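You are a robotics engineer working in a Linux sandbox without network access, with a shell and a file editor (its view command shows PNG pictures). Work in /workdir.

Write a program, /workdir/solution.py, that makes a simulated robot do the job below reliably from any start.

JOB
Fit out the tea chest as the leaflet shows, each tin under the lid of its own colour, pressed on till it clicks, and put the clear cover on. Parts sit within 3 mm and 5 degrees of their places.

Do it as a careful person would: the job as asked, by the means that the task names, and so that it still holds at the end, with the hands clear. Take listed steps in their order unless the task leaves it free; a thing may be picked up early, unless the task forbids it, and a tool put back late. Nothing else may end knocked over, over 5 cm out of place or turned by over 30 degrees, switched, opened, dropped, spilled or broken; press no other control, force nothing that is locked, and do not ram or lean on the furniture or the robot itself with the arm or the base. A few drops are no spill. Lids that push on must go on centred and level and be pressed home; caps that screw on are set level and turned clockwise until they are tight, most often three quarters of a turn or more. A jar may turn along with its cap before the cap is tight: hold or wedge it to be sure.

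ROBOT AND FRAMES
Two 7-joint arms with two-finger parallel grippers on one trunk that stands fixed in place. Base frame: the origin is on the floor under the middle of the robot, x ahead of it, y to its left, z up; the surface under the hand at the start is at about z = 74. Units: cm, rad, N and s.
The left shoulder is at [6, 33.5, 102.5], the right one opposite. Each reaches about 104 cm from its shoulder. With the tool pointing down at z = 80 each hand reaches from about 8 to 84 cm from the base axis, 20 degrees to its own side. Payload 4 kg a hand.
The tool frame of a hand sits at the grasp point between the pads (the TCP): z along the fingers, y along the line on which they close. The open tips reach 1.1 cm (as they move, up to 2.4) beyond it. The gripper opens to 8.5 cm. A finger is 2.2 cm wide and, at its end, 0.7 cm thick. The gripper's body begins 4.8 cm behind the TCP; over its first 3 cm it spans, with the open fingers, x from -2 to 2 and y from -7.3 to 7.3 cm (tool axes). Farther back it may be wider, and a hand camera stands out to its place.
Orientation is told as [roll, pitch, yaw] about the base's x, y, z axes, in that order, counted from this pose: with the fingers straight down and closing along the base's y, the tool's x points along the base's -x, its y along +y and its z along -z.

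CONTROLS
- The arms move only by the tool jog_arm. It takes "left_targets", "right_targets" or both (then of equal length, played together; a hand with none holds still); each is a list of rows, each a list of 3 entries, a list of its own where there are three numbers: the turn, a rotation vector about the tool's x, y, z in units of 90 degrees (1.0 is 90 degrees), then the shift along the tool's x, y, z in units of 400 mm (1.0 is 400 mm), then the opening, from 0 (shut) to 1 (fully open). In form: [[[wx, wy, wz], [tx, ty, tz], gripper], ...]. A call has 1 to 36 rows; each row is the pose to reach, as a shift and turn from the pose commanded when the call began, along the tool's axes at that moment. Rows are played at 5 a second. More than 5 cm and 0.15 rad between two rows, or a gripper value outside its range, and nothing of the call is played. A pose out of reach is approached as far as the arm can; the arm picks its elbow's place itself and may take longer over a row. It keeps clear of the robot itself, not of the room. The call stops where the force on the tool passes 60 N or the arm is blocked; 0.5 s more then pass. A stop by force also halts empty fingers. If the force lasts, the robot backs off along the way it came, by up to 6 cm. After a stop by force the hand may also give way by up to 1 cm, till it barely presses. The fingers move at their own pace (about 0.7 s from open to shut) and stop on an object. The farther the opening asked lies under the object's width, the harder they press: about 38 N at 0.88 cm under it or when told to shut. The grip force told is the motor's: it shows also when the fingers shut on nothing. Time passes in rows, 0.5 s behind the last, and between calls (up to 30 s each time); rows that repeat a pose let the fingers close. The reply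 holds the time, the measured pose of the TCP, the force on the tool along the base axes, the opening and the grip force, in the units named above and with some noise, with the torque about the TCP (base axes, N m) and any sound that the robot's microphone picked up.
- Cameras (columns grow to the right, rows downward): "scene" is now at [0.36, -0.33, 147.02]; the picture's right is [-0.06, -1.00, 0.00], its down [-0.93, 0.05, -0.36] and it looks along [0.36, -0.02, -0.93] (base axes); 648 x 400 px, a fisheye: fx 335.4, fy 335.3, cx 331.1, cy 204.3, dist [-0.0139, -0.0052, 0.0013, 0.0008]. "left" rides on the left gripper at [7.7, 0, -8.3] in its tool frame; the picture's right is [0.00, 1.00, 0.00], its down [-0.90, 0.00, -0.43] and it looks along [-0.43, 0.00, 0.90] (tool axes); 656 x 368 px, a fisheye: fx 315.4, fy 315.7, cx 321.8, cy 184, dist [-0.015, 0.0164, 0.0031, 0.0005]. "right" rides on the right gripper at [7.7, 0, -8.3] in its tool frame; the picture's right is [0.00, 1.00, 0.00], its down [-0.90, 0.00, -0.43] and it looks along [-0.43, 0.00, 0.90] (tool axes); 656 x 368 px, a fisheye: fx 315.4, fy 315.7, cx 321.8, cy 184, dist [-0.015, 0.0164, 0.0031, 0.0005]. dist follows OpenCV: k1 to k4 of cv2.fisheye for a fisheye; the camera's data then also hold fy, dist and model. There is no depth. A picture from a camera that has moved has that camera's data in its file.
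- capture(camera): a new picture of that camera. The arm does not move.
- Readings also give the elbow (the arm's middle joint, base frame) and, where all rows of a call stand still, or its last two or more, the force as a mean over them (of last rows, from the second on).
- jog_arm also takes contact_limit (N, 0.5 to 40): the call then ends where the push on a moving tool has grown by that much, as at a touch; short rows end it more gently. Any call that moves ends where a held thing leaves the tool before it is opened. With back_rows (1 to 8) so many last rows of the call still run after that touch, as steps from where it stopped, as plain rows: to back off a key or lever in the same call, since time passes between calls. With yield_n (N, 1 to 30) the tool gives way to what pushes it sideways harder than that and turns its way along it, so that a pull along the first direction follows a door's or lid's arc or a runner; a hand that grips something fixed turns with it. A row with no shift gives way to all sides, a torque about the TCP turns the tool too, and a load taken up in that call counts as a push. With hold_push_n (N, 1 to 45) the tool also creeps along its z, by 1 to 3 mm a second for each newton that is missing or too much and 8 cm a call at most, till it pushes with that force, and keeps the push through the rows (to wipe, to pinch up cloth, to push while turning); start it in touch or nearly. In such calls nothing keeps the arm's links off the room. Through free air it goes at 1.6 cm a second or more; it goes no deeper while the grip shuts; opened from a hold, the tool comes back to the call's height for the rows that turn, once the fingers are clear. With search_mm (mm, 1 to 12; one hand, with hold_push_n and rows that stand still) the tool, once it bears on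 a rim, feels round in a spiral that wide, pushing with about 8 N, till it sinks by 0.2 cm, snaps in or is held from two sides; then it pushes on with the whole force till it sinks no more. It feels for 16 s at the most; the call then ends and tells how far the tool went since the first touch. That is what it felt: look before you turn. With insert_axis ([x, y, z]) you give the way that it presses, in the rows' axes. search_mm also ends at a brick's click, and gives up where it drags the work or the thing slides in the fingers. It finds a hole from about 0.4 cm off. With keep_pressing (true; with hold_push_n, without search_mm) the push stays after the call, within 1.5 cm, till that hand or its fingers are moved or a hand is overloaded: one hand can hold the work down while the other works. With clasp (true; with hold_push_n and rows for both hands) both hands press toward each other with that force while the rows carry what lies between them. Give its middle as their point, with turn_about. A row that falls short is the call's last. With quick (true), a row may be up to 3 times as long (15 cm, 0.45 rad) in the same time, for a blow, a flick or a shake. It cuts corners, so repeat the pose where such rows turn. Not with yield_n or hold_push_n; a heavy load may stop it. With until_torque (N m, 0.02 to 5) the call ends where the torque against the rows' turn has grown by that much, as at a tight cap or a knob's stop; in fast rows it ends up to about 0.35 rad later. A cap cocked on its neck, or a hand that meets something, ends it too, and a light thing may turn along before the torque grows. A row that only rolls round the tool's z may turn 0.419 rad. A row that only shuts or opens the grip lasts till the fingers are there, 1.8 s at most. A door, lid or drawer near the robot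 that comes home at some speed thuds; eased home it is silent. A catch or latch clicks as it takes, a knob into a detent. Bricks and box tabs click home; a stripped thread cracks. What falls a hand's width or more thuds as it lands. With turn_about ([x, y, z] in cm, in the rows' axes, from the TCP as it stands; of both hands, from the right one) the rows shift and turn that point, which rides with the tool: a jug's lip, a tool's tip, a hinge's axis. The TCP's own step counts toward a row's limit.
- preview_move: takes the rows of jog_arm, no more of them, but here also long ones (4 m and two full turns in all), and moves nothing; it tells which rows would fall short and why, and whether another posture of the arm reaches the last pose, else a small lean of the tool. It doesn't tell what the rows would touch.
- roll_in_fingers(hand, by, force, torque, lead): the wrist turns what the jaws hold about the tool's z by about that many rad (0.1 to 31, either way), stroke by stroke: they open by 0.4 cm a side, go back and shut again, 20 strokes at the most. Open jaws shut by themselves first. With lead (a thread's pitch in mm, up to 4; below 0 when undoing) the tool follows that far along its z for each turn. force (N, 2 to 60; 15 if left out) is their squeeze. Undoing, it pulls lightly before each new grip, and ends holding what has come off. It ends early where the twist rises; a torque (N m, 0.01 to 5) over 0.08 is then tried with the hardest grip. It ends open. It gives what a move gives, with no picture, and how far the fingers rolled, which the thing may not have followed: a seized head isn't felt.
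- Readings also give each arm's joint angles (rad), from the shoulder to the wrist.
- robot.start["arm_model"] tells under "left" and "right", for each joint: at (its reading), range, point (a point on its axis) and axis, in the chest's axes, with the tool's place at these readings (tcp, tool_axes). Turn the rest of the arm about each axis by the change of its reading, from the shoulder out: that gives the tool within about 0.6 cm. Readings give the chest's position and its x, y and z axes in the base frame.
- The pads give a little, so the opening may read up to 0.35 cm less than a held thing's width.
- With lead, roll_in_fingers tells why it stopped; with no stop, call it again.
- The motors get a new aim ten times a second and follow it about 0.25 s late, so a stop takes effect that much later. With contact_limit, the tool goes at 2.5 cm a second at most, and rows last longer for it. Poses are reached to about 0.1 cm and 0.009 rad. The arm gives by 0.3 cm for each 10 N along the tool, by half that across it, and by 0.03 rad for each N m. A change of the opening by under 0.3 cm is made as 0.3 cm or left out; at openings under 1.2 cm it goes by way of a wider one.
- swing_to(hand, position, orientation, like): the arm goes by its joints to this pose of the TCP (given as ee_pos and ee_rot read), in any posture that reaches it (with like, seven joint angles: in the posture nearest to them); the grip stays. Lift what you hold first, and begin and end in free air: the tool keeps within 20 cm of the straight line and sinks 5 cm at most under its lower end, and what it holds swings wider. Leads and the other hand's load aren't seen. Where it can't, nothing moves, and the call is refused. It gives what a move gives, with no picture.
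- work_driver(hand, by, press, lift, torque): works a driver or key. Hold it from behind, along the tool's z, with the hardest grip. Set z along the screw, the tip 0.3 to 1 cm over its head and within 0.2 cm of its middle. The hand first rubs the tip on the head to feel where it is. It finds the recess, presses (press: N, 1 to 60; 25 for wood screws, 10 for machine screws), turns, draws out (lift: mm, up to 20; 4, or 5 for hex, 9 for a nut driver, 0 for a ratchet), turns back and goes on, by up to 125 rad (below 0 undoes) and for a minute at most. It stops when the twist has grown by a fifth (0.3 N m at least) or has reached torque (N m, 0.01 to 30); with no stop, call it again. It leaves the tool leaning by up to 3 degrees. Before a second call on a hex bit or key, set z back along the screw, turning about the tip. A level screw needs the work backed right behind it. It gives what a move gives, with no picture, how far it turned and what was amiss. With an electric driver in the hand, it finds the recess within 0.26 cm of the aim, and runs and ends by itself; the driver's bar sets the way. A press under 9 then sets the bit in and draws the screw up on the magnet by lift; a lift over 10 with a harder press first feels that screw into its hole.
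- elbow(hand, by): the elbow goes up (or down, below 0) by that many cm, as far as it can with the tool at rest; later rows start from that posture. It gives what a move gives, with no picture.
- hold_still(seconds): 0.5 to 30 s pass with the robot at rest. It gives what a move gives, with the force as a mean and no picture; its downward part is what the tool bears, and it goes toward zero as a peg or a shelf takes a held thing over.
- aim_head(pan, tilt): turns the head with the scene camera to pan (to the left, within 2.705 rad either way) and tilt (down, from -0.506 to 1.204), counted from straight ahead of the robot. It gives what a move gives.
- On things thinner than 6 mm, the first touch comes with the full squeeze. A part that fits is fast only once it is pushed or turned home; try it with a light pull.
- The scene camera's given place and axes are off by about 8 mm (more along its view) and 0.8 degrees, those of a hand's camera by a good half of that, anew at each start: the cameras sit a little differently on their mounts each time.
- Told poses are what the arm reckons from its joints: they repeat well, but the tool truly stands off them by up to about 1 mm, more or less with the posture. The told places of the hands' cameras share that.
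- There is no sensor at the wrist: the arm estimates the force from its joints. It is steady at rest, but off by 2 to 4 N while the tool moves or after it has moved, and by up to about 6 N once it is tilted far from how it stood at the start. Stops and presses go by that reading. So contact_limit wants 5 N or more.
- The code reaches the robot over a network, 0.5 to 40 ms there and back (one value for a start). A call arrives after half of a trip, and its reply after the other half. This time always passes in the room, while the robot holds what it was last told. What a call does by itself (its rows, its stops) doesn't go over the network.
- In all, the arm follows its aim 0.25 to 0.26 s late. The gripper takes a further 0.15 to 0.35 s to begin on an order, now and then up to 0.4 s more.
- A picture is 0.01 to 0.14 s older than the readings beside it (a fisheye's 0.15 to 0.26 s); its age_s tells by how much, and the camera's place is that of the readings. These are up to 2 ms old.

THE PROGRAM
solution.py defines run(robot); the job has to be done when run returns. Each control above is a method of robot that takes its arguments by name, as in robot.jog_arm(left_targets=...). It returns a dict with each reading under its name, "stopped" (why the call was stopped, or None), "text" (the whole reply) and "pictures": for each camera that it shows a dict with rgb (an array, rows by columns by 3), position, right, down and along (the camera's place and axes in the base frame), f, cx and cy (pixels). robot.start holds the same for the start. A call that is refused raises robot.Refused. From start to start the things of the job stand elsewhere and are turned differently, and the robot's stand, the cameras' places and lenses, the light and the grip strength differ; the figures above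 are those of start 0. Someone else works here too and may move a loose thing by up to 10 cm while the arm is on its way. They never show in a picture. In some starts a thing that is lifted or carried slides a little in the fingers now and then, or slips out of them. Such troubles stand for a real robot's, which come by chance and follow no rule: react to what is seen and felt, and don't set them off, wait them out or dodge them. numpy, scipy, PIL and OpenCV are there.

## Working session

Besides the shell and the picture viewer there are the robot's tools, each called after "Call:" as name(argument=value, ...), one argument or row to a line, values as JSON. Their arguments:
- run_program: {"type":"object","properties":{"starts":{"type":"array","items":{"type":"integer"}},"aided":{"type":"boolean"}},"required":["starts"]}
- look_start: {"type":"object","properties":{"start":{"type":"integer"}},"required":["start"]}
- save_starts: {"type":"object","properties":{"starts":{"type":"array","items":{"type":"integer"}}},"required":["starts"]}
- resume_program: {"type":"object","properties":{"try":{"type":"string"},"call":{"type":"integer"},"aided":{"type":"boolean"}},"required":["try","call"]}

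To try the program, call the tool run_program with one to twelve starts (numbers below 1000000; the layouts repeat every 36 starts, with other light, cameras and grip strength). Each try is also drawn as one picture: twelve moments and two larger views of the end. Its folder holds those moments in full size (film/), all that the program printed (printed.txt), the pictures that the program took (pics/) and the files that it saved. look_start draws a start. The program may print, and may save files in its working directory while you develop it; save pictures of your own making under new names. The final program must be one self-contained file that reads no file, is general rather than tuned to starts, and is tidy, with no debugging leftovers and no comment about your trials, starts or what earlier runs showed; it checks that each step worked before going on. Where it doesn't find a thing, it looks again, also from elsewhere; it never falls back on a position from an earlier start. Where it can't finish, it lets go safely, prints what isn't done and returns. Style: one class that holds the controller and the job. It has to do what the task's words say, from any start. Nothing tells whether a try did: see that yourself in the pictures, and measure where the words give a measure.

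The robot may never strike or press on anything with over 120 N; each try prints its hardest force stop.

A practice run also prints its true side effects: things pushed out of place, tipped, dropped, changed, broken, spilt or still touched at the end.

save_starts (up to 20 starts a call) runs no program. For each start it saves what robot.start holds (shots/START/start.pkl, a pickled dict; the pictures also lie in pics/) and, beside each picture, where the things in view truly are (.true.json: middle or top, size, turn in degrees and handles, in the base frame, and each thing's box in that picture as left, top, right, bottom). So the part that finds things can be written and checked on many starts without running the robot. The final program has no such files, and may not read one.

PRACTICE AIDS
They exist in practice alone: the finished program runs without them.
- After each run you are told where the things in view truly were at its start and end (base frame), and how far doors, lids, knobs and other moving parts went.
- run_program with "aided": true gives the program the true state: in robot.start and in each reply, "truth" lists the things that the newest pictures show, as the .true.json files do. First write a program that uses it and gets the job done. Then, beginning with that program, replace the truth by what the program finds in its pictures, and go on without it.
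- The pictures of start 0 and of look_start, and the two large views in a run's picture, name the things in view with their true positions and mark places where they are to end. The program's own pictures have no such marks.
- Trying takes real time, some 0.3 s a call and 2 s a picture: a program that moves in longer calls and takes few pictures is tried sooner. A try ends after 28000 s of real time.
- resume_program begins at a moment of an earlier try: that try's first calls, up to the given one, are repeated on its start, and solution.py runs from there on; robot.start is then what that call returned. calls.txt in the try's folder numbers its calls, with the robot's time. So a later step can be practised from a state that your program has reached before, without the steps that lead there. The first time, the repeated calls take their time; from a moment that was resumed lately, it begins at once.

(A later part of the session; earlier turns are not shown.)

Call:
run_program(
  starts=[1,2,3,4,5,6,7,8,9,10,11],
  aided=true,
)

```text
start 1: the program ran to its end; ended at 63 s after 30 calls; force stops 0; side effects: none; picture: runs/008_start1/film.png
truly, at the start (base frame, cm): tea chest middle [45.4, -6.9, 76.1], turned 16.0 degrees; short divider middle [71.4, 27.2, 77.5], turned -91.0 degrees; short divider middle [74.4, 27.1, 77.5], turned -91.0 degrees; short divider middle [77.4, 27.1, 77.5], turned -91.0 degrees; long divider middle [80.4, 27.1, 77.5], turned -91.0 degrees; red tea tin middle [62.9, 19.9, 76.6], turned 146.0 degrees; green tea tin middle [36.4, 13.2, 76.6], turned -74.0 degrees; yellow tea tin middle [47.6, 21.4, 76.6], turned 11.0 degrees; blue tea tin middle [46.3, 37.4, 76.6], turned -65.0 degrees; white tea tin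 middle [60.8, 37.8, 76.6], turned 45.0 degrees; purple tea tin middle [77.3, 5.8, 76.6], turned -143.0 degrees; tea scoop middle [71.7, -5.6, 75.1], turned 114.0 degrees; clear chest cover middle [83.3, -39.6, 77.0], turned -110.0 degrees; red tin lid middle [60.7, -46.4, 74.6], turned 47.0 degrees; green tin lid middle [62.5, -35.9, 74.6], turned -64.0 degrees; yellow tin lid middle [54.8, -26.4, 74.6], turned -87.0 degrees
truly, at the end (base frame, cm): tea chest middle [45.4, -6.9, 76.1], turned 16.0 degrees; short divider middle [71.4, 27.2, 77.5], turned -91.0 degrees; short divider middle [74.4, 27.1, 77.5], turned -91.0 degrees; short divider middle [77.4, 27.1, 77.5], turned -91.0 degrees; long divider middle [80.4, 27.1, 77.5], turned -91.0 degrees; red tea tin middle [62.9, 19.9, 76.6], turned 146.0 degrees; green tea tin middle [36.4, 13.2, 76.6], turned -74.0 degrees; yellow tea tin middle [47.6, 21.4, 76.6], turned 11.0 degrees; blue tea tin middle [46.3, 37.4, 76.6], turned -65.0 degrees; white tea tin middle [60.8, 37.8, 76.6], turned 45.0 degrees; purple tea tin middle [77.3, 5.8, 76.6], turned -143.0 degrees; tea scoop middle [71.7, -5.6, 75.1], turned 114.0 degrees; clear chest cover middle [83.3, -39.6, 77.0], turned -110.0 degrees; red tin lid middle [60.7, -46.4, 74.6], turned 47.0 degrees; green tin lid middle [62.5, -35.9, 74.6], turned -64.0 degrees; yellow tin lid middle [54.8, -26.4, 74.6], turned -87.0 degrees
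00 | -165.7 0.0 0.0) err[-0.12 -0.15  0.  ] -1.7deg
    fit chest 0.67 (45.76 -7.47 74.00 | -163.2 0.0 0.0) err[ 0.36 -0.57  0.  ] 0.8deg
    fit chest 0.64 (45.77 -7.48 74.00 | -163.2 0.0 0.0) err[ 0.37 -0.58  0.  ] 0.8deg
    fit chest 0.95 (45.44 -6.90 74.00 | -163.3 0.0 0.0) err[ 0.04 -0.    0.  ] 0.7deg shift (-0.06 0.43 -0.47 | 0.0 0.2 -0.1)
    fit chest 0.97 (45.44 -6.90 74.00 | -163.2 0.0 0.0) err[0.04 0.   0.  ] 0.8deg shift (0.01 0.03 0.00 | -0.1 -0.0 0.0)
  [20] t40 park>travel 16  R [ 31.92 -46.98  97.99] [0.0, 0.0, 3.138] F[-0.4, 1.1, 0.4] w8.53 g0.1
  [21] t45 calibrate>travel 21  L [42.23 -2.26 90.22] [0.005, 0.0, 0.276] F[-1.4, -0.2, 1.6] w8.53 g0.0
  [22] t47 calibrate>travel 5  L [43.23 -6.91 89.52] [0.0, 0.002, 0.005] F[-0.8, 0.2, 1.1] w8.53 g0.0
  [23] look left (calibrate)
  [24] t50 calibrate>travel 15  L [45.37 -9.16 89.45] [0.0, -0.002, 1.551] F[-1.1, -0.8, 0.9] w8.53 g0.0
  [25] look left (calibrate)
  [26] t54 calibrate>travel 15  L [47.58 -7.07 89.55] [0.002, 0.0, 3.102] F[-1.6, -1.2, 0.4] w8.53 g0.0
  [27] look left (calibrate)
  [28] t57 calibrate>travel 15  L [45.5  -4.76 89.47] [0.005, 0.002, -1.63] F[-1.6, -1.4, 0.8] w8.53 g0.0
  [29] look left (calibrate)
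    search chest 0.81 (45.42 -6.55 74.00 | -162.6 0.0 0.0) err[0.02 0.35 0.  ] 1.4deg
    fit chest 0.97 (45.36 -6.90 74.00 | -163.5 0.0 0.0) err[-0.04  0.    0.  ] 0.5deg
    fit chest 0.97 (45.35 -6.89 74.00 | -163.5 0.0 0.0) err[-0.05  0.01  0.  ] 0.5deg
    fit chest 0.95 (45.38 -6.94 74.00 | -163.2 0.0 0.0) err[-0.02 -0.04  0.  ] 0.8deg shift (0.08 -0.07 -0.06 | -0.1 -0.2 -0.1)
    fit chest 0.96 (45.38 -6.94 74.00 | -163.2 0.0 0.0) err[-0.02 -0.04  0.  ] 0.8deg shift (-0.00 0.01 0.00 | -0.0 0.0 0.0)
=== short divider (call 29)
=== short divider (call 29)
=== short divider (call 29)
=== long divider (call 29)
=== red tin (call 29)
=== green tin (call 29)
=== yellow tin (call 29)
=== blue tin (call 29)
=== white tin (call 29)
=== purple tin (call 29)
=== red lid (call 29)
=== green lid (call 29)
=== yellow lid (call 29)
=== blue lid (call 29)
=== white lid (call 29)
=== purple lid (call 29)
=== scoop (call 29)
=== cover (call 29)
  [30] t63 park>travel 19  L [32.02 46.98 97.98] [0.004, 0.002, -3.14] F[-1.0, -1.1, 2.2] w8.53 g0.0
Not done: short divider, short divider, short divider, long divider, red tin, green tin, yellow tin, blue tin, white tin, purple tin, red lid, green lid, yellow lid, blue lid, white lid, purple lid, scoop, cover
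calls 30 cpu 4 robot time 62.7

start 2: the program ran to its end; ended at 23 s after 16 calls; force stops 0; side effects: none; picture: runs/008_start2/film.png
truly, at the start (base frame, cm): tea chest middle [56.7, 1.7, 76.1], turned -91.0 degrees; short divider middle [59.9, 35.3, 77.5], turned -90.0 degrees; short divider middle [62.9, 35.3, 77.5], turned -90.0 degrees; short divider middle [65.9, 35.3, 77.5], turned -90.0 degrees; long divider middle [68.9, 35.3, 77.5], turned -90.0 degrees; red tea tin middle [47.1, 23.7, 76.6], turned 65.0 degrees; green tea tin middle [71.2, 11.4, 76.6], turned 95.0 degrees; yellow tea tin middle [32.3, 32.0, 76.6], turned 28.0 degrees; blue tea tin middle [35.5, 12.5, 76.6], turned -63.0 degrees; white tea tin middle [74.0, 2.0, 76.6], turned 16.0 degrees; purple tea tin middle [41.9, 39.3, 76.6], turned 105.0 degrees; tea scoop middle [61.4, -18.1, 75.1], turned 47.0 degrees; clear chest cover middle [79.6, -40.1, 77.0], turned 153.0 degrees; red tin lid middle [39.7, -33.2, 74.6], turned 17.0 degrees; green tin lid middle [48.5, -41.4, 74.6], turned 162.0 degrees; yellow tin lid middle [49.5, -18.5, 74.6], turned -90.0 degrees
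truly, at the end (base frame, cm): tea chest middle [56.7, 1.7, 76.1], turned -91.0 degrees; short divider middle [59.9, 35.3, 77.5], turned -90.0 degrees; short divider middle [62.9, 35.3, 77.5], turned -90.0 degrees; short divider middle [65.9, 35.3, 77.5], turned -90.0 degrees; long divider middle [68.9, 35.3, 77.5], turned -90.0 degrees; red tea tin middle [47.1, 23.7, 76.6], turned 65.0 degrees; green tea tin middle [71.2, 11.4, 76.6], turned 95.0 degrees; yellow tea tin middle [32.3, 32.0, 76.6], turned 28.0 degrees; blue tea tin middle [35.5, 12.5, 76.6], turned -63.0 degrees; white tea tin middle [74.0, 2.0, 76.6], turned 16.0 degrees; purple tea tin middle [41.9, 39.3, 76.6], turned 105.0 degrees; tea scoop middle [61.4, -18.1, 75.1], turned 47.0 degrees; clear chest cover middle [79.6, -40.1, 77.0], turned 153.0 degrees; red tin lid middle [39.7, -33.2, 74.6], turned 17.0 degrees; green tin lid middle [48.5, -41.4, 74.6], turned 162.0 degrees; yellow tin lid middle [49.5, -18.5, 74.6], turned -90.0 degrees
53 g0.0
  [5] t14 take_stock>overview aim_head {'pan': 0, 'tilt': 1.0}
  [6] t15 take_stock>overview hold_still {'seconds': 0.5}
  [7] look scene (overview)
    search chest 0.78 (55.88 1.82 74.00 | -91.3 0.0 0.0) err[-0.83  0.12  0.  ] -0.3deg
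    search rack 0.87 (64.48 34.88 74.00 | -90.0 0.0 0.0)
    search leaflet 0.76 (78.00 1.45 74.00 | -91.3 0.0 0.0)
    search red tin 0.91 (47.60 23.44 74.00 | -152.8 0.0 0.0) err[ 0.5  -0.26  0.  ]
    search green tin 0.95 (70.88 11.28 74.00 | -170.7 0.0 0.0) err[-0.32 -0.12  0.  ]
    search yellow tin 0.90 (33.04 32.08 74.00 | -134.1 0.0 0.0) err[0.74 0.08 0.  ]
    search blue tin 0.97 (35.92 12.72 74.00 | -159.4 0.0 0.0) err[0.42 0.22 0.  ]
    search white tin 0.87 (73.40 2.00 74.00 | -178.4 0.0 0.0) err[-0.6 -0.   0. ]
    search purple tin 0.95 (42.40 39.12 74.00 | -135.9 0.0 0.0) err[ 0.5  -0.18  0.  ]
    search red lid 0.95 (39.48 -32.40 74.00 | 139.2 0.0 0.0) err[-0.22  0.8   0.05]
    search green lid 0.99 (47.92 -40.72 74.00 | 138.5 0.0 0.0) err[-0.58  0.68  0.05]
    search yellow lid 0.98 (48.88 -17.68 74.00 | 159.4 0.0 0.0) err[-0.62  0.82  0.05]
    search blue lid 0.99 (50.68 -25.80 74.00 | 152.1 0.0 0.0)
    search white lid 0.97 (30.88 -21.60 74.00 | 143.3 0.0 0.0)
    search purple lid 0.98 (42.68 -1.80 74.00 | 177.5 0.0 0.0)
    search scoop 0.47 (48.52 -3.12 74.00 | 99.1 0.0 0.0) err[-12.88  14.98   0.  ] -37.9deg
    search cover 0.80 (46.88 12.20 74.00 | 61.3 0.0 0.0) err[-32.72  52.3    0.  ] 88.3deg
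  [8] t17 take_stock>overview aim_head {'pan': 0.3, 'tilt': 0.9}
  [9] t18 take_stock>overview hold_still {'seconds': 0.5}
  [10] look scene (overview)
    search scoop 0.45 (48.72 7.60 74.00 | -102.1 0.0 0.0) err[-12.68  25.7    0.  ] -59.1deg
  [11] t20 take_stock>overview aim_head {'pan': -0.3, 'tilt': 0.9}
  [12] t21 take_stock>overview hold_still {'seconds': 0.5}
  [13] look scene (overview)
    search scoop 0.48 (48.92 -3.28 74.00 | 98.6 0.0 0.0) err[-12.48  14.82   0.  ] -38.4deg
  [14] t22 take_stock>overview aim_head {'pan': 0, 'tilt': 1.2}
  [15] t23 take_stock>overview hold_still {'seconds': 0.5}
  [16] look scene (overview)
    search scoop 0.49 (48.52 6.40 74.00 | -101.3 0.0 0.0) err[-12.88  24.5    0.  ] -58.3deg
Stopped: not found: scoop
Not done: short divider, short divider, short divider, long divider, red tin, green tin, yellow tin, blue tin, white tin, purple tin, red lid, green lid, yellow lid, blue lid, white lid, purple lid, scoop, cover
calls 16 cpu 2 robot time 23.4

start 3: the program ran to its end; ended at 59 s after 26 calls; force stops 0; side effects: none; picture: runs/008_start3/film.png
truly, at the start (base frame, cm): tea chest middle [58.0, 3.4, 76.1], turned -95.0 degrees; short divider middle [64.0, 31.8, 77.5], turned -90.0 degrees; short divider middle [67.0, 31.8, 77.5], turned -90.0 degrees; short divider middle [70.0, 31.8, 77.5], turned -90.0 degrees; long divider middle [73.0, 31.8, 77.5], turned -90.0 degrees; red tea tin middle [38.0, 7.6, 76.6], turned 20.0 degrees; green tea tin middle [57.3, 25.6, 76.6], turned -174.0 degrees; yellow tea tin middle [28.4, 24.9, 76.6], turned -15.0 degrees; blue tea tin middle [47.0, 52.6, 76.6], turned 179.0 degrees; white tea tin middle [54.1, 38.7, 76.6], turned 176.0 degrees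; purple tea tin middle [40.8, 22.4, 76.6], turned -12.0 degrees; tea scoop middle [72.3, -3.2, 75.1], turned -4.0 degrees; clear chest cover middle [74.4, -35.7, 77.0], turned 93.0 degrees; red tin lid middle [58.8, -28.3, 74.6], turned 83.0 degrees; green tin lid middle [49.1, -33.8, 74.6], turned -132.0 degrees; yellow tin lid middle [36.6, -3.6, 74.6], turned -103.0 degrees
truly, at the end (base frame, cm): tea chest middle [58.0, 3.4, 76.1], turned -95.0 degrees; short divider middle [64.0, 31.8, 77.5], turned -90.0 degrees; short divider middle [67.0, 31.8, 77.5], turned -90.0 degrees; short divider middle [70.0, 31.8, 77.5], turned -90.0 degrees; long divider middle [73.0, 31.8, 77.5], turned -90.0 degrees; red tea tin middle [38.0, 7.6, 76.6], turned 20.0 degrees; green tea tin middle [57.3, 25.6, 76.6], turned -174.0 degrees; yellow tea tin middle [28.4, 24.9, 76.6], turned -15.0 degrees; blue tea tin middle [47.0, 52.6, 76.6], turned 179.0 degrees; white tea tin middle [54.1, 38.7, 76.6], turned 176.0 degrees; purple tea tin middle [40.8, 22.4, 76.6], turned -12.0 degrees; tea scoop middle [72.3, -3.2, 75.1], turned -4.0 degrees; clear chest cover middle [74.4, -35.7, 77.0], turned 93.0 degrees; red tin lid middle [58.8, -28.3, 74.6], turned 83.0 degrees; green tin lid middle [49.1, -33.8, 74.6], turned -132.0 degrees; yellow tin lid middle [36.6, -3.6, 74.6], turned -103.0 degrees
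.56 89.52] [0.0, 0.0, 1.409] F[0.9, 0.6, -2.8] w8.53 g0.1
  [16] look right (calibrate)
    search chest 0.81 (58.40 2.85 74.00 | 84.8 0.0 0.0) err[ 0.4  -0.55  0.  ] -0.2deg
    fit chest 0.63 (58.34 3.63 74.00 | 85.1 0.0 0.0) err[0.34 0.23 0.  ] 0.1deg
    fit chest 0.57 (58.31 3.65 74.00 | 85.1 0.0 0.0) err[0.31 0.25 0.  ] 0.1deg
    fit chest 0.76 (57.95 3.45 74.00 | 85.2 0.0 0.0) err[-0.05  0.05  0.  ] 0.2deg shift (0.44 0.06 0.32 | -0.1 -0.1 0.1)
    fit chest 0.93 (57.95 3.45 74.00 | 85.2 0.0 0.0) err[-0.05  0.05  0.  ] 0.2deg shift (-0.01 -0.09 -0.03 | 0.0 0.0 -0.1)
  [17] t38 park>travel 19  R [ 32.   -46.97  98.  ] [0.002, -0.003, 3.14] F[-0.3, -0.8, -1.3] w8.53 g0.1
  [18] t43 calibrate>travel 24  L [55.74  2.82 89.48] [0.004, -0.002, 0.279] F[-0.6, 0.1, 0.1] w8.53 g0.1
  [19] look left (calibrate)
  [20] t47 calibrate>travel 15  L [58.47  1.28 89.48] [0.002, 0.002, 1.829] F[-0.7, -0.3, -0.4] w8.53 g0.1
  [21] look left (calibrate)
  [22] t50 calibrate>travel 15  L [60.08  3.95 89.5 ] [-0.002, -0.002, -2.906] F[0.2, -1.0, -0.4] w8.53 g0.0
  [23] look left (calibrate)
  [24] t54 calibrate>travel 15  L [57.48  5.58 89.48] [0.0, 0.0, -1.356] F[1.6, -0.9, -1.9] w8.53 g0.1
  [25] look left (calibrate)
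    search chest 0.84 (58.45 4.18 74.00 | 85.2 0.0 0.0) err[0.45 0.78 0.  ] 0.2deg
    fit chest 0.54 (58.10 3.52 74.00 | 85.3 0.0 0.0) err[0.1  0.12 0.  ] 0.3deg
    fit chest 0.66 (58.09 3.36 74.00 | 85.3 0.0 0.0) err[ 0.09 -0.04  0.  ] 0.3deg
    fit chest 0.92 (57.97 3.40 74.00 | 84.8 0.0 0.0) err[-0.03 -0.    0.  ] -0.2deg shift (-0.29 0.08 0.32 | 0.4 0.3 0.0)
    fit chest 0.96 (57.97 3.39 74.00 | 84.7 0.0 0.0) err[-0.03 -0.01  0.  ] -0.3deg shift (0.03 -0.02 -0.01 | 0.1 -0.1 -0.0)
=== short divider (call 25)
=== short divider (call 25)
=== short divider (call 25)
=== long divider (call 25)
=== red tin (call 25)
=== green tin (call 25)
=== yellow tin (call 25)
=== blue tin (call 25)
=== white tin (call 25)
=== purple tin (call 25)
=== red lid (call 25)
=== green lid (call 25)
=== yellow lid (call 25)
=== blue lid (call 25)
=== white lid (call 25)
=== purple lid (call 25)
=== scoop (call 25)
=== cover (call 25)
  [26] t59 park>travel 18  L [32.   46.97 97.93] [-0.004, 0.0, -3.142] F[0.6, -1.9, 1.4] w8.53 g0.0
Not done: short divider, short divider, short divider, long divider, red tin, green tin, yellow tin, blue tin, white tin, purple tin, red lid, green lid, yellow lid, blue lid, white lid, purple lid, scoop, cover
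calls 26 cpu 4 robot time 59.0

start 4: the program ran to its end; ended at 62 s after 29 calls; force stops 0; side effects: none; picture: runs/008_start4/film.png
truly, at the start (base frame, cm): tea chest middle [62.5, -3.0, 76.1], turned -90.0 degrees; short divider middle [71.1, 22.8, 77.5], turned -90.0 degrees; short divider middle [74.1, 22.8, 77.5], turned -90.0 degrees; short divider middle [77.1, 22.7, 77.5], turned -90.0 degrees; long divider middle [80.1, 22.7, 77.5], turned -90.0 degrees; red tea tin middle [63.9, 36.8, 76.6], turned 146.0 degrees; green tea tin middle [61.0, 26.0, 76.6], turned 156.0 degrees; yellow tea tin middle [44.8, 47.5, 76.6], turned -56.0 degrees; blue tea tin middle [53.6, 38.2, 76.6], turned -126.0 degrees; white tea tin middle [40.3, 23.1, 76.6], turned -76.0 degrees; purple tea tin middle [42.1, 5.1, 76.6], turned -145.0 degrees; tea scoop middle [53.4, -26.6, 75.1], turned -10.0 degrees; clear chest cover middle [84.4, -40.9, 77.0], turned -18.0 degrees; red tin lid middle [47.9, -45.5, 74.6], turned -4.0 degrees; green tin lid middle [59.6, -48.5, 74.6], turned -84.0 degrees; yellow tin lid middle [42.6, -3.8, 74.6], turned -107.0 degrees
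truly, at the end (base frame, cm): tea chest middle [62.5, -3.0, 76.1], turned -90.0 degrees; short divider middle [71.1, 22.8, 77.5], turned -90.0 degrees; short divider middle [74.1, 22.8, 77.5], turned -90.0 degrees; short divider middle [77.1, 22.7, 77.5], turned -90.0 degrees; long divider middle [80.1, 22.7, 77.5], turned -90.0 degrees; red tea tin middle [63.9, 36.8, 76.6], turned 146.0 degrees; green tea tin middle [61.0, 26.0, 76.6], turned 156.0 degrees; yellow tea tin middle [44.8, 47.5, 76.6], turned -56.0 degrees; blue tea tin middle [53.6, 38.2, 76.6], turned -126.0 degrees; white tea tin middle [40.3, 23.1, 76.6], turned -76.0 degrees; purple tea tin middle [42.1, 5.1, 76.6], turned -145.0 degrees; tea scoop middle [53.4, -26.6, 75.1], turned -10.0 degrees; clear chest cover middle [84.4, -40.9, 77.0], turned -18.0 degrees; red tin lid middle [47.9, -45.5, 74.6], turned -4.0 degrees; green tin lid middle [59.6, -48.5, 74.6], turned -84.0 degrees; yellow tin lid middle [42.6, -3.8, 74.6], turned -107.0 degrees
st 0.80 (62.98 -2.85 74.00 | -90.0 0.0 0.0) err[0.48 0.15 0.  ] 0.0deg
    fit chest 0.62 (62.84 -2.27 74.00 | -89.8 0.0 0.0) err[0.34 0.73 0.  ] 0.2deg
    fit chest 0.67 (62.85 -2.27 74.00 | -89.8 0.0 0.0) err[0.35 0.73 0.  ] 0.2deg
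    fit chest 0.93 (62.53 -2.97 74.00 | -90.0 0.0 0.0) err[0.03 0.03 0.  ] -0.0deg shift (-0.11 -0.32 1.07 | 0.1 0.1 -0.5)
    fit chest 0.97 (62.52 -2.97 74.00 | -90.0 0.0 0.0) err[0.02 0.03 0.  ] -0.0deg shift (0.02 0.00 0.01 | -0.0 -0.0 -0.0)
  [19] t40 park>travel 19  R [ 32.   -46.98  97.99] [-0.002, 0.002, -3.14] F[0.8, 1.3, -0.4] w8.53 g0.1
  [20] t44 calibrate>travel 20  L [59.02 -1.11 89.84] [0.0, 0.0, 0.365] F[-1.9, 0.8, -0.1] w8.53 g0.1
  [21] t46 calibrate>travel 4  L [60.4  -3.47 89.5 ] [0.0, 0.004, 0.232] F[-0.8, 0.6, -1.1] w8.53 g0.1
  [22] look left (calibrate)
  [23] t49 calibrate>travel 15  L [62.95 -5.15 89.46] [0.003, -0.003, 1.775] F[-2.2, 0.8, -0.4] w8.53 g0.0
  [24] look left (calibrate)
  [25] t53 calibrate>travel 15  L [64.72 -2.59 89.47] [0.0, -0.002, -2.955] F[-1.5, -0.2, 0.1] w8.53 g0.0
  [26] look left (calibrate)
  [27] t56 calibrate>travel 15  L [62.16 -0.85 89.46] [0.0, 0.0, -1.403] F[-1.2, 0.6, 1.0] w8.53 g0.0
  [28] look left (calibrate)
    search chest 0.81 (62.80 -2.09 74.00 | -91.4 0.0 0.0) err[0.3  0.91 0.  ] -1.4deg
    fit chest 0.96 (62.57 -2.86 74.00 | -89.9 0.0 0.0) err[0.07 0.14 0.  ] 0.1deg
    fit chest 0.97 (62.57 -2.86 74.00 | -89.9 0.0 0.0) err[0.07 0.14 0.  ] 0.1deg
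    fit chest 0.87 (62.41 -2.94 74.00 | -89.9 0.0 0.0) err[-0.09  0.06  0.  ] 0.1deg shift (-0.08 0.10 0.04 | -0.1 -0.2 0.1)
    fit chest 0.96 (62.41 -2.94 74.00 | -89.9 0.0 0.0) err[-0.09  0.06  0.  ] 0.1deg shift (-0.00 0.00 -0.00 | -0.0 0.0 0.0)
=== short divider (call 28)
=== short divider (call 28)
=== short divider (call 28)
=== long divider (call 28)
=== red tin (call 28)
=== green tin (call 28)
=== yellow tin (call 28)
=== blue tin (call 28)
=== white tin (call 28)
=== purple tin (call 28)
=== red lid (call 28)
=== green lid (call 28)
=== yellow lid (call 28)
=== blue lid (call 28)
=== white lid (call 28)
=== purple lid (call 28)
=== scoop (call 28)
=== cover (call 28)
  [29] t62 park>travel 20  L [31.98 46.96 98.01] [0.0, 0.002, 3.142] F[-2.1, -0.5, 0.6] w8.53 g0.1
Not done: short divider, short divider, short divider, long divider, red tin, green tin, yellow tin, blue tin, white tin, purple tin, red lid, green lid, yellow lid, blue lid, white lid, purple lid, scoop, cover
calls 29 cpu 4 robot time 61.6

start 5: the program ran to its end; ended at 60 s after 26 calls; force stops 0; side effects: none; picture: runs/008_start5/film.png
truly, at the start (base frame, cm): tea chest middle [57.5, 2.0, 76.1], turned -90.0 degrees; short divider middle [66.0, 32.0, 77.5], turned -90.0 degrees; short divider middle [69.0, 32.0, 77.5], turned -90.0 degrees; short divider middle [72.0, 32.0, 77.5], turned -90.0 degrees; long divider middle [75.0, 32.0, 77.5], turned -90.0 degrees; red tea tin middle [62.7, 51.5, 76.6], turned 27.0 degrees; green tea tin middle [42.2, 14.6, 76.6], turned -139.0 degrees; yellow tea tin middle [40.7, 42.4, 76.6], turned -76.0 degrees; blue tea tin middle [84.8, 38.9, 76.6], turned 132.0 degrees; white tea tin middle [53.2, 31.9, 76.6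], turned 19.0 degrees; purple tea tin middle [61.1, 20.3, 76.6], turned -81.0 degrees; tea scoop middle [70.8, 2.3, 75.1], turned -26.0 degrees; clear chest cover middle [80.1, -40.3, 77.0], turned -2.0 degrees; red tin lid middle [45.0, -46.5, 74.6], turned -10.0 degrees; green tin lid middle [58.0, -29.5, 74.6], turned 41.0 degrees; yellow tin lid middle [44.1, 1.9, 74.6], turned -87.0 degrees
truly, at the end (base frame, cm): tea chest middle [57.5, 2.0, 76.1], turned -90.0 degrees; short divider middle [66.0, 32.0, 77.5], turned -90.0 degrees; short divider middle [69.0, 32.0, 77.5], turned -90.0 degrees; short divider middle [72.0, 32.0, 77.5], turned -90.0 degrees; long divider middle [75.0, 32.0, 77.5], turned -90.0 degrees; red tea tin middle [62.7, 51.5, 76.6], turned 27.0 degrees; green tea tin middle [42.2, 14.6, 76.6], turned -139.0 degrees; yellow tea tin middle [40.7, 42.4, 76.6], turned -76.0 degrees; blue tea tin middle [84.8, 38.9, 76.6], turned 132.0 degrees; white tea tin middle [53.2, 31.9, 76.6], turned 19.0 degrees; purple tea tin middle [61.1, 20.3, 76.6], turned -81.0 degrees; tea scoop middle [70.8, 2.3, 75.1], turned -26.0 degrees; clear chest cover middle [80.1, -40.3, 77.0], turned -2.0 degrees; red tin lid middle [45.0, -46.5, 74.6], turned -10.0 degrees; green tin lid middle [58.0, -29.5, 74.6], turned 41.0 degrees; yellow tin lid middle [44.1, 1.9, 74.6], turned -87.0 degrees
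 89.51] [-0.002, -0.002, 1.405] F[0.3, -0.6, -1.2] w8.51 g0.1
  [16] look right (calibrate)
    search chest 0.79 (57.50 1.42 74.00 | -87.4 0.0 0.0) err[ 0.   -0.58  0.  ] 2.6deg
    fit chest 0.96 (57.20 2.09 74.00 | -89.9 0.0 0.0) err[-0.3   0.09  0.  ] 0.1deg
    fit chest 0.97 (57.20 2.10 74.00 | -89.9 0.0 0.0) err[-0.3  0.1  0. ] 0.1deg
    fit chest 0.91 (57.52 2.08 74.00 | -90.1 0.0 0.0) err[0.02 0.08 0.  ] -0.1deg shift (-0.48 0.08 0.03 | 0.3 0.3 0.1)
    fit chest 0.95 (57.52 2.07 74.00 | -90.1 0.0 0.0) err[0.02 0.07 0.  ] -0.1deg shift (0.01 -0.01 -0.00 | 0.0 -0.0 -0.0)
  [17] t38 park>travel 19  R [ 31.99 -47.02  98.04] [-0.002, -0.004, 3.136] F[0.2, 0.2, 0.1] w8.51 g0.1
  [18] t44 calibrate>travel 24  L [55.28  1.45 89.46] [0.005, 0.0, 0.255] F[-0.6, -0.8, -0.8] w8.51 g0.0
  [19] look left (calibrate)
  [20] t48 calibrate>travel 15  L [57.95 -0.08 89.49] [0.0, -0.002, 1.8] F[0.4, 0.3, -0.1] w8.51 g0.0
  [21] look left (calibrate)
  [22] t51 calibrate>travel 15  L [59.68  2.51 89.47] [-0.001, -0.003, -2.932] F[0.1, -1.1, -0.8] w8.51 g0.0
  [23] look left (calibrate)
  [24] t55 calibrate>travel 15  L [57.12  4.22 89.49] [0.0, -0.004, -1.384] F[1.0, -0.4, -0.8] w8.51 g0.0
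  [25] look left (calibrate)
    search chest 0.82 (57.80 2.57 74.00 | 88.7 0.0 0.0) err[0.3  0.57 0.  ] -1.3deg
    fit chest 0.89 (57.50 1.86 74.00 | 90.1 0.0 0.0) err[-0.   -0.14  0.  ] 0.1deg
    fit chest 0.92 (57.50 1.76 74.00 | 90.1 0.0 0.0) err[ 0.   -0.24  0.  ] 0.1deg
    fit chest 0.93 (57.51 2.07 74.00 | 90.1 0.0 0.0) err[0.01 0.07 0.  ] 0.1deg shift (0.03 -0.13 0.07 | 0.0 0.0 0.1)
    fit chest 0.96 (57.51 2.07 74.00 | 90.1 0.0 0.0) err[0.01 0.07 0.  ] 0.1deg shift (-0.00 -0.01 -0.00 | -0.0 0.0 -0.0)
=== short divider (call 25)
=== short divider (call 25)
=== short divider (call 25)
=== long divider (call 25)
=== red tin (call 25)
=== green tin (call 25)
=== yellow tin (call 25)
=== blue tin (call 25)
=== white tin (call 25)
=== purple tin (call 25)
=== red lid (call 25)
=== green lid (call 25)
=== yellow lid (call 25)
=== blue lid (call 25)
=== white lid (call 25)
=== purple lid (call 25)
=== scoop (call 25)
=== cover (call 25)
  [26] t60 park>travel 18  L [32.06 46.94 98.01] [0.002, 0.002, 3.14] F[-0.2, -0.8, -1.5] w8.51 g0.1
Not done: short divider, short divider, short divider, long divider, red tin, green tin, yellow tin, blue tin, white tin, purple tin, red lid, green lid, yellow lid, blue lid, white lid, purple lid, scoop, cover
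calls 26 cpu 4 robot time 60.0

start 6: the program ran to its end; ended at 24 s after 16 calls; force stops 0; side effects: none; picture: runs/008_start6/film.png
truly, at the start (base frame, cm): tea chest middle [57.4, 2.1, 76.1], turned -86.0 degrees; short divider middle [66.2, 25.3, 77.5], turned -87.0 degrees; short divider middle [69.2, 25.5, 77.5], turned -87.0 degrees; short divider middle [72.2, 25.6, 77.5], turned -87.0 degrees; long divider middle [75.2, 25.8, 77.5], turned -87.0 degrees; red tea tin middle [72.4, -1.0, 76.6], turned 39.0 degrees; green tea tin middle [44.4, 44.4, 76.6], turned -113.0 degrees; yellow tea tin middle [66.8, 43.0, 76.6], turned -179.0 degrees; blue tea tin middle [38.2, 24.7, 76.6], turned 83.0 degrees; white tea tin middle [40.5, 15.5, 76.6], turned -103.0 degrees; purple tea tin middle [57.2, 27.9, 76.6], turned -75.0 degrees; tea scoop middle [83.3, 38.5, 75.1], turned 88.0 degrees; clear chest cover middle [78.9, -35.1, 77.0], turned -40.0 degrees; red tin lid middle [51.5, -46.5, 74.6], turned 28.0 degrees; green tin lid middle [29.8, -26.3, 74.6], turned -57.0 degrees; yellow tin lid middle [46.2, -22.3, 74.6], turned 178.0 degrees
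truly, at the end (base frame, cm): tea chest middle [57.4, 2.1, 76.1], turned -86.0 degrees; short divider middle [66.2, 25.3, 77.5], turned -87.0 degrees; short divider middle [69.2, 25.5, 77.5], turned -87.0 degrees; short divider middle [72.2, 25.6, 77.5], turned -87.0 degrees; long divider middle [75.2, 25.8, 77.5], turned -87.0 degrees; red tea tin middle [72.4, -1.0, 76.6], turned 39.0 degrees; green tea tin middle [44.4, 44.4, 76.6], turned -113.0 degrees; yellow tea tin middle [66.8, 43.0, 76.6], turned -179.0 degrees; blue tea tin middle [38.2, 24.7, 76.6], turned 83.0 degrees; white tea tin middle [40.5, 15.5, 76.6], turned -103.0 degrees; purple tea tin middle [57.2, 27.9, 76.6], turned -75.0 degrees; tea scoop middle [83.3, 38.5, 75.1], turned 88.0 degrees; clear chest cover middle [78.9, -35.1, 77.0], turned -40.0 degrees; red tin lid middle [51.5, -46.5, 74.6], turned 28.0 degrees; green tin lid middle [29.8, -26.3, 74.6], turned -57.0 degrees; yellow tin lid middle [46.2, -22.3, 74.6], turned 178.0 degrees
 g0.0
  [5] t14 take_stock>overview aim_head {'pan': 0, 'tilt': 1.0}
  [6] t15 take_stock>overview hold_still {'seconds': 0.5}
  [7] look scene (overview)
    search chest 0.78 (58.50 1.60 74.00 | 94.8 0.0 0.0) err[ 1.1 -0.5  0. ] 0.8deg
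    search rack 0.78 (72.00 25.60 74.00 | -84.8 0.0 0.0)
    search leaflet 0.73 (80.78 1.75 74.00 | -90.0 0.0 0.0)
    search red tin 0.90 (74.52 -1.00 74.00 | 179.2 0.0 0.0) err[ 2.12 -0.    0.  ]
    search green tin 0.98 (45.40 43.68 74.00 | -134.9 0.0 0.0) err[ 1.   -0.72  0.  ]
    search yellow tin 0.80 (67.80 42.64 74.00 | -147.1 0.0 0.0) err[ 1.   -0.36  0.  ]
    search blue tin 0.97 (39.48 24.16 74.00 | -147.2 0.0 0.0) err[ 1.28 -0.54  0.  ]
    search white tin 0.85 (42.08 15.32 74.00 | -159.1 0.0 0.0) err[ 1.58 -0.18  0.  ]
    search purple tin 0.96 (58.48 27.60 74.00 | -154.0 0.0 0.0) err[ 1.28 -0.3   0.  ]
    search red lid 0.90 (53.84 -46.60 74.00 | 138.1 0.0 0.0) err[ 2.34 -0.1   0.05]
    search green lid 0.98 (31.72 -26.48 74.00 | 138.3 0.0 0.0) err[ 1.92 -0.18  0.05]
    search yellow lid 0.98 (47.80 -22.28 74.00 | 154.1 0.0 0.0) err[1.6  0.02 0.05]
    search blue lid 0.98 (50.44 -30.92 74.00 | 147.5 0.0 0.0)
    search white lid 0.96 (42.76 -11.64 74.00 | 164.1 0.0 0.0)
    search purple lid 0.92 (75.48 -12.40 74.00 | 170.4 0.0 0.0)
    search scoop 0.48 (50.64 6.20 74.00 | -96.4 0.0 0.0) err[-32.66 -32.3    0.  ] 85.6deg
    search cover 0.81 (49.72 -9.28 74.00 | 124.8 0.0 0.0) err[-29.18  25.82   0.  ] -15.2deg
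  [8] t17 take_stock>overview aim_head {'pan': 0.3, 'tilt': 0.9}
  [9] t18 take_stock>overview hold_still {'seconds': 0.5}
  [10] look scene (overview)
    search scoop 0.48 (51.68 -2.68 74.00 | 106.1 0.0 0.0) err[-31.62 -41.18   0.  ] -71.9deg
  [11] t20 take_stock>overview aim_head {'pan': -0.3, 'tilt': 0.9}
  [12] t21 take_stock>overview hold_still {'seconds': 0.5}
  [13] look scene (overview)
    search scoop 0.48 (51.12 -4.48 74.00 | 105.2 0.0 0.0) err[-32.18 -42.98   0.  ] -72.8deg
  [14] t23 take_stock>overview aim_head {'pan': 0, 'tilt': 1.2}
  [15] t24 take_stock>overview hold_still {'seconds': 0.5}
  [16] look scene (overview)
    search scoop 0.50 (50.32 6.52 74.00 | -96.1 0.0 0.0) err[-32.98 -31.98   0.  ] 85.9deg
Stopped: not found: scoop
Not done: short divider, short divider, short divider, long divider, red tin, green tin, yellow tin, blue tin, white tin, purple tin, red lid, green lid, yellow lid, blue lid, white lid, purple lid, scoop, cover
calls 16 cpu 2 robot time 23.6

start 7: the program ran to its end; ended at 59 s after 27 calls; force stops 0; side effects: none; picture: runs/008_start7/film.png
truly, at the start (base frame, cm): tea chest middle [48.6, 3.4, 76.1], turned 174.0 degrees; short divider middle [63.2, 34.4, 77.5], turned -95.0 degrees; short divider middle [66.2, 34.1, 77.5], turned -95.0 degrees; short divider middle [69.2, 33.9, 77.5], turned -95.0 degrees; long divider middle [72.2, 33.6, 77.5], turned -95.0 degrees; red tea tin middle [47.4, 36.1, 76.6], turned -40.0 degrees; green tea tin middle [39.0, 19.9, 76.6], turned 119.0 degrees; yellow tea tin middle [88.5, 38.3, 76.6], turned 72.0 degrees; blue tea tin middle [38.1, 47.2, 76.6], turned -76.0 degrees; white tea tin middle [55.1, 26.8, 76.6], turned 96.0 degrees; purple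 tea tin middle [62.2, 51.2, 76.6], turned -115.0 degrees; tea scoop middle [70.1, 11.3, 75.1], turned -22.0 degrees; clear chest cover middle [81.0, -25.0, 77.0], turned 12.0 degrees; red tin lid middle [52.2, -30.2, 74.6], turned -84.0 degrees; green tin lid middle [61.3, -22.7, 74.6], turned 103.0 degrees; yellow tin lid middle [54.6, -40.9, 74.6], turned -173.0 degrees
truly, at the end (base frame, cm): tea chest middle [48.6, 3.4, 76.1], turned 174.0 degrees; short divider middle [63.2, 34.4, 77.5], turned -95.0 degrees; short divider middle [66.2, 34.1, 77.5], turned -95.0 degrees; short divider middle [69.2, 33.9, 77.5], turned -95.0 degrees; long divider middle [72.2, 33.6, 77.5], turned -95.0 degrees; red tea tin middle [47.4, 36.1, 76.6], turned -40.0 degrees; green tea tin middle [39.0, 19.9, 76.6], turned 119.0 degrees; yellow tea tin middle [88.5, 38.3, 76.6], turned 72.0 degrees; blue tea tin middle [38.1, 47.2, 76.6], turned -76.0 degrees; white tea tin middle [55.1, 26.8, 76.6], turned 96.0 degrees; purple tea tin middle [62.2, 51.2, 76.6], turned -115.0 degrees; tea scoop middle [70.1, 11.3, 75.1], turned -22.0 degrees; clear chest cover middle [81.0, -25.0, 77.0], turned 12.0 degrees; red tin lid middle [52.2, -30.2, 74.6], turned -84.0 degrees; green tin lid middle [61.3, -22.7, 74.6], turned 103.0 degrees; yellow tin lid middle [54.6, -40.9, 74.6], turned -173.0 degrees
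 0.0 0.0) err[ 1.02 -0.55  0.  ] 0.8deg
    fit chest 0.57 (48.70 2.67 74.00 | -6.1 0.0 0.0) err[ 0.1  -0.73  0.  ] -0.1deg
    fit chest 0.56 (48.71 2.78 74.00 | -6.1 0.0 0.0) err[ 0.11 -0.62  0.  ] -0.1deg
    fit chest 0.85 (48.57 3.43 74.00 | -6.1 0.0 0.0) err[-0.03  0.03  0.  ] -0.1deg shift (0.13 0.40 -0.01 | -0.1 -0.0 -0.2)
    fit chest 0.96 (48.57 3.43 74.00 | -6.0 0.0 0.0) err[-0.03  0.03  0.  ] -0.0deg shift (-0.01 -0.05 -0.02 | -0.0 0.0 -0.1)
  [17] t38 park>travel 18  R [ 31.94 -46.98  98.02] [-0.002, -0.002, -3.142] F[2.9, 1.6, -0.5] w8.53 g0.1
  [18] t42 calibrate>travel 21  L [45.71  5.   89.93] [0.003, 0.002, 0.321] F[-0.7, -1.7, 0.1] w8.53 g0.1
  [19] t44 calibrate>travel 4  L [46.41  3.04 89.47] [0.002, 0.004, 0.19] F[-0.1, -0.7, -0.9] w8.53 g0.0
  [20] look left (calibrate)
  [21] t47 calibrate>travel 15  L [48.95  1.32 89.52] [0.002, 0.002, 1.735] F[-0.7, -2.0, -1.9] w8.53 g0.1
  [22] look left (calibrate)
  [23] t51 calibrate>travel 15  L [50.73  3.77 89.51] [0.0, -0.002, -2.998] F[-1.4, -2.0, 0.0] w8.53 g0.1
  [24] look left (calibrate)
  [25] t54 calibrate>travel 15  L [48.28  5.57 89.52] [0.002, 0.002, -1.447] F[0.4, -0.8, -0.4] w8.53 g0.1
  [26] look left (calibrate)
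    search chest 0.82 (48.55 2.96 74.00 | 173.4 0.0 0.0) err[-0.05 -0.44  0.  ] -0.6deg
    fit chest 0.61 (48.79 2.91 74.00 | 173.9 0.0 0.0) err[ 0.19 -0.49  0.  ] -0.1deg
    fit chest 0.61 (48.81 2.86 74.00 | 174.0 0.0 0.0) err[ 0.21 -0.54  0.  ] -0.0deg
    fit chest 0.94 (48.53 3.42 74.00 | 174.0 0.0 0.0) err[-0.07  0.02  0.  ] -0.0deg shift (-0.13 -0.65 -0.54 | 0.0 0.2 -0.1)
    fit chest 0.97 (48.53 3.42 74.00 | 174.1 0.0 0.0) err[-0.07  0.02  0.  ] 0.1deg shift (-0.01 -0.04 -0.01 | -0.1 0.0 -0.1)
=== short divider (call 26)
=== short divider (call 26)
=== short divider (call 26)
=== long divider (call 26)
=== red tin (call 26)
=== green tin (call 26)
=== yellow tin (call 26)
=== blue tin (call 26)
=== white tin (call 26)
=== purple tin (call 26)
=== red lid (call 26)
=== green lid (call 26)
=== yellow lid (call 26)
=== blue lid (call 26)
=== white lid (call 26)
=== purple lid (call 26)
=== scoop (call 26)
=== cover (call 26)
  [27] t59 park>travel 16  L [31.99 46.98 98.02] [0.002, 0.0, 3.142] F[0.7, -0.3, 0.5] w8.53 g0.0
Not done: short divider, short divider, short divider, long divider, red tin, green tin, yellow tin, blue tin, white tin, purple tin, red lid, green lid, yellow lid, blue lid, white lid, purple lid, scoop, cover
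calls 27 cpu 4 robot time 59.3

start 8: the program ran to its end; ended at 59 s after 25 calls; force stops 0; side effects: none; picture: runs/008_start8/film.png
truly, at the start (base frame, cm): tea chest middle [57.5, 2.0, 76.1], turned -90.0 degrees; short divider middle [62.3, 34.7, 77.5], turned -117.0 degrees; short divider middle [64.9, 33.4, 77.5], turned -117.0 degrees; short divider middle [67.6, 32.0, 77.5], turned -117.0 degrees; long divider middle [70.3, 30.7, 77.5], turned -117.0 degrees; red tea tin middle [43.8, 12.7, 76.6], turned 34.0 degrees; green tea tin middle [33.5, 13.5, 76.6], turned 46.0 degrees; yellow tea tin middle [81.7, 33.3, 76.6], turned 31.0 degrees; blue tea tin middle [46.1, 35.2, 76.6], turned 127.0 degrees; white tea tin middle [34.9, -1.4, 76.6], turned -129.0 degrees; purple tea tin middle [49.6, 49.0, 76.6], turned 8.0 degrees; tea scoop middle [72.4, 10.5, 75.1], turned -40.0 degrees; clear chest cover middle [76.5, -34.6, 77.0], turned -122.0 degrees; red tin lid middle [38.7, -42.3, 74.6], turned 94.0 degrees; green tin lid middle [47.9, -41.2, 74.6], turned 2.0 degrees; yellow tin lid middle [41.4, -24.0, 74.6], turned 14.0 degrees
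truly, at the end (base frame, cm): tea chest middle [57.5, 2.0, 76.1], turned -90.0 degrees; short divider middle [62.3, 34.7, 77.5], turned -117.0 degrees; short divider middle [64.9, 33.4, 77.5], turned -117.0 degrees; short divider middle [67.6, 32.0, 77.5], turned -117.0 degrees; long divider middle [70.3, 30.7, 77.5], turned -117.0 degrees; red tea tin middle [43.8, 12.7, 76.6], turned 34.0 degrees; green tea tin middle [33.5, 13.5, 76.6], turned 46.0 degrees; yellow tea tin middle [81.7, 33.3, 76.6], turned 31.0 degrees; blue tea tin middle [46.1, 35.2, 76.6], turned 127.0 degrees; white tea tin middle [34.9, -1.4, 76.6], turned -129.0 degrees; purple tea tin middle [49.6, 49.0, 76.6], turned 8.0 degrees; tea scoop middle [72.4, 10.5, 75.1], turned -40.0 degrees; clear chest cover middle [76.5, -34.6, 77.0], turned -122.0 degrees; red tin lid middle [38.7, -42.3, 74.6], turned 94.0 degrees; green tin lid middle [47.9, -41.2, 74.6], turned 2.0 degrees; yellow tin lid middle [41.4, -24.0, 74.6], turned 14.0 degrees
.002, -0.002, 1.379] F[0.0, 2.4, -1.4] w8.51 g0.0
  [15] look right (calibrate)
    search chest 0.83 (58.10 1.27 74.00 | -90.0 0.0 0.0) err[ 0.6  -0.73  0.  ] 0.0deg
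    fit chest 0.60 (58.20 2.35 74.00 | -90.0 0.0 0.0) err[0.7  0.35 0.  ] -0.0deg
    fit chest 0.65 (58.24 2.35 74.00 | -89.8 0.0 0.0) err[0.74 0.35 0.  ] 0.2deg
    fit chest 0.91 (57.49 2.03 74.00 | -89.7 0.0 0.0) err[-0.01  0.03  0.  ] 0.3deg shift (0.36 0.04 0.59 | 0.2 0.5 0.2)
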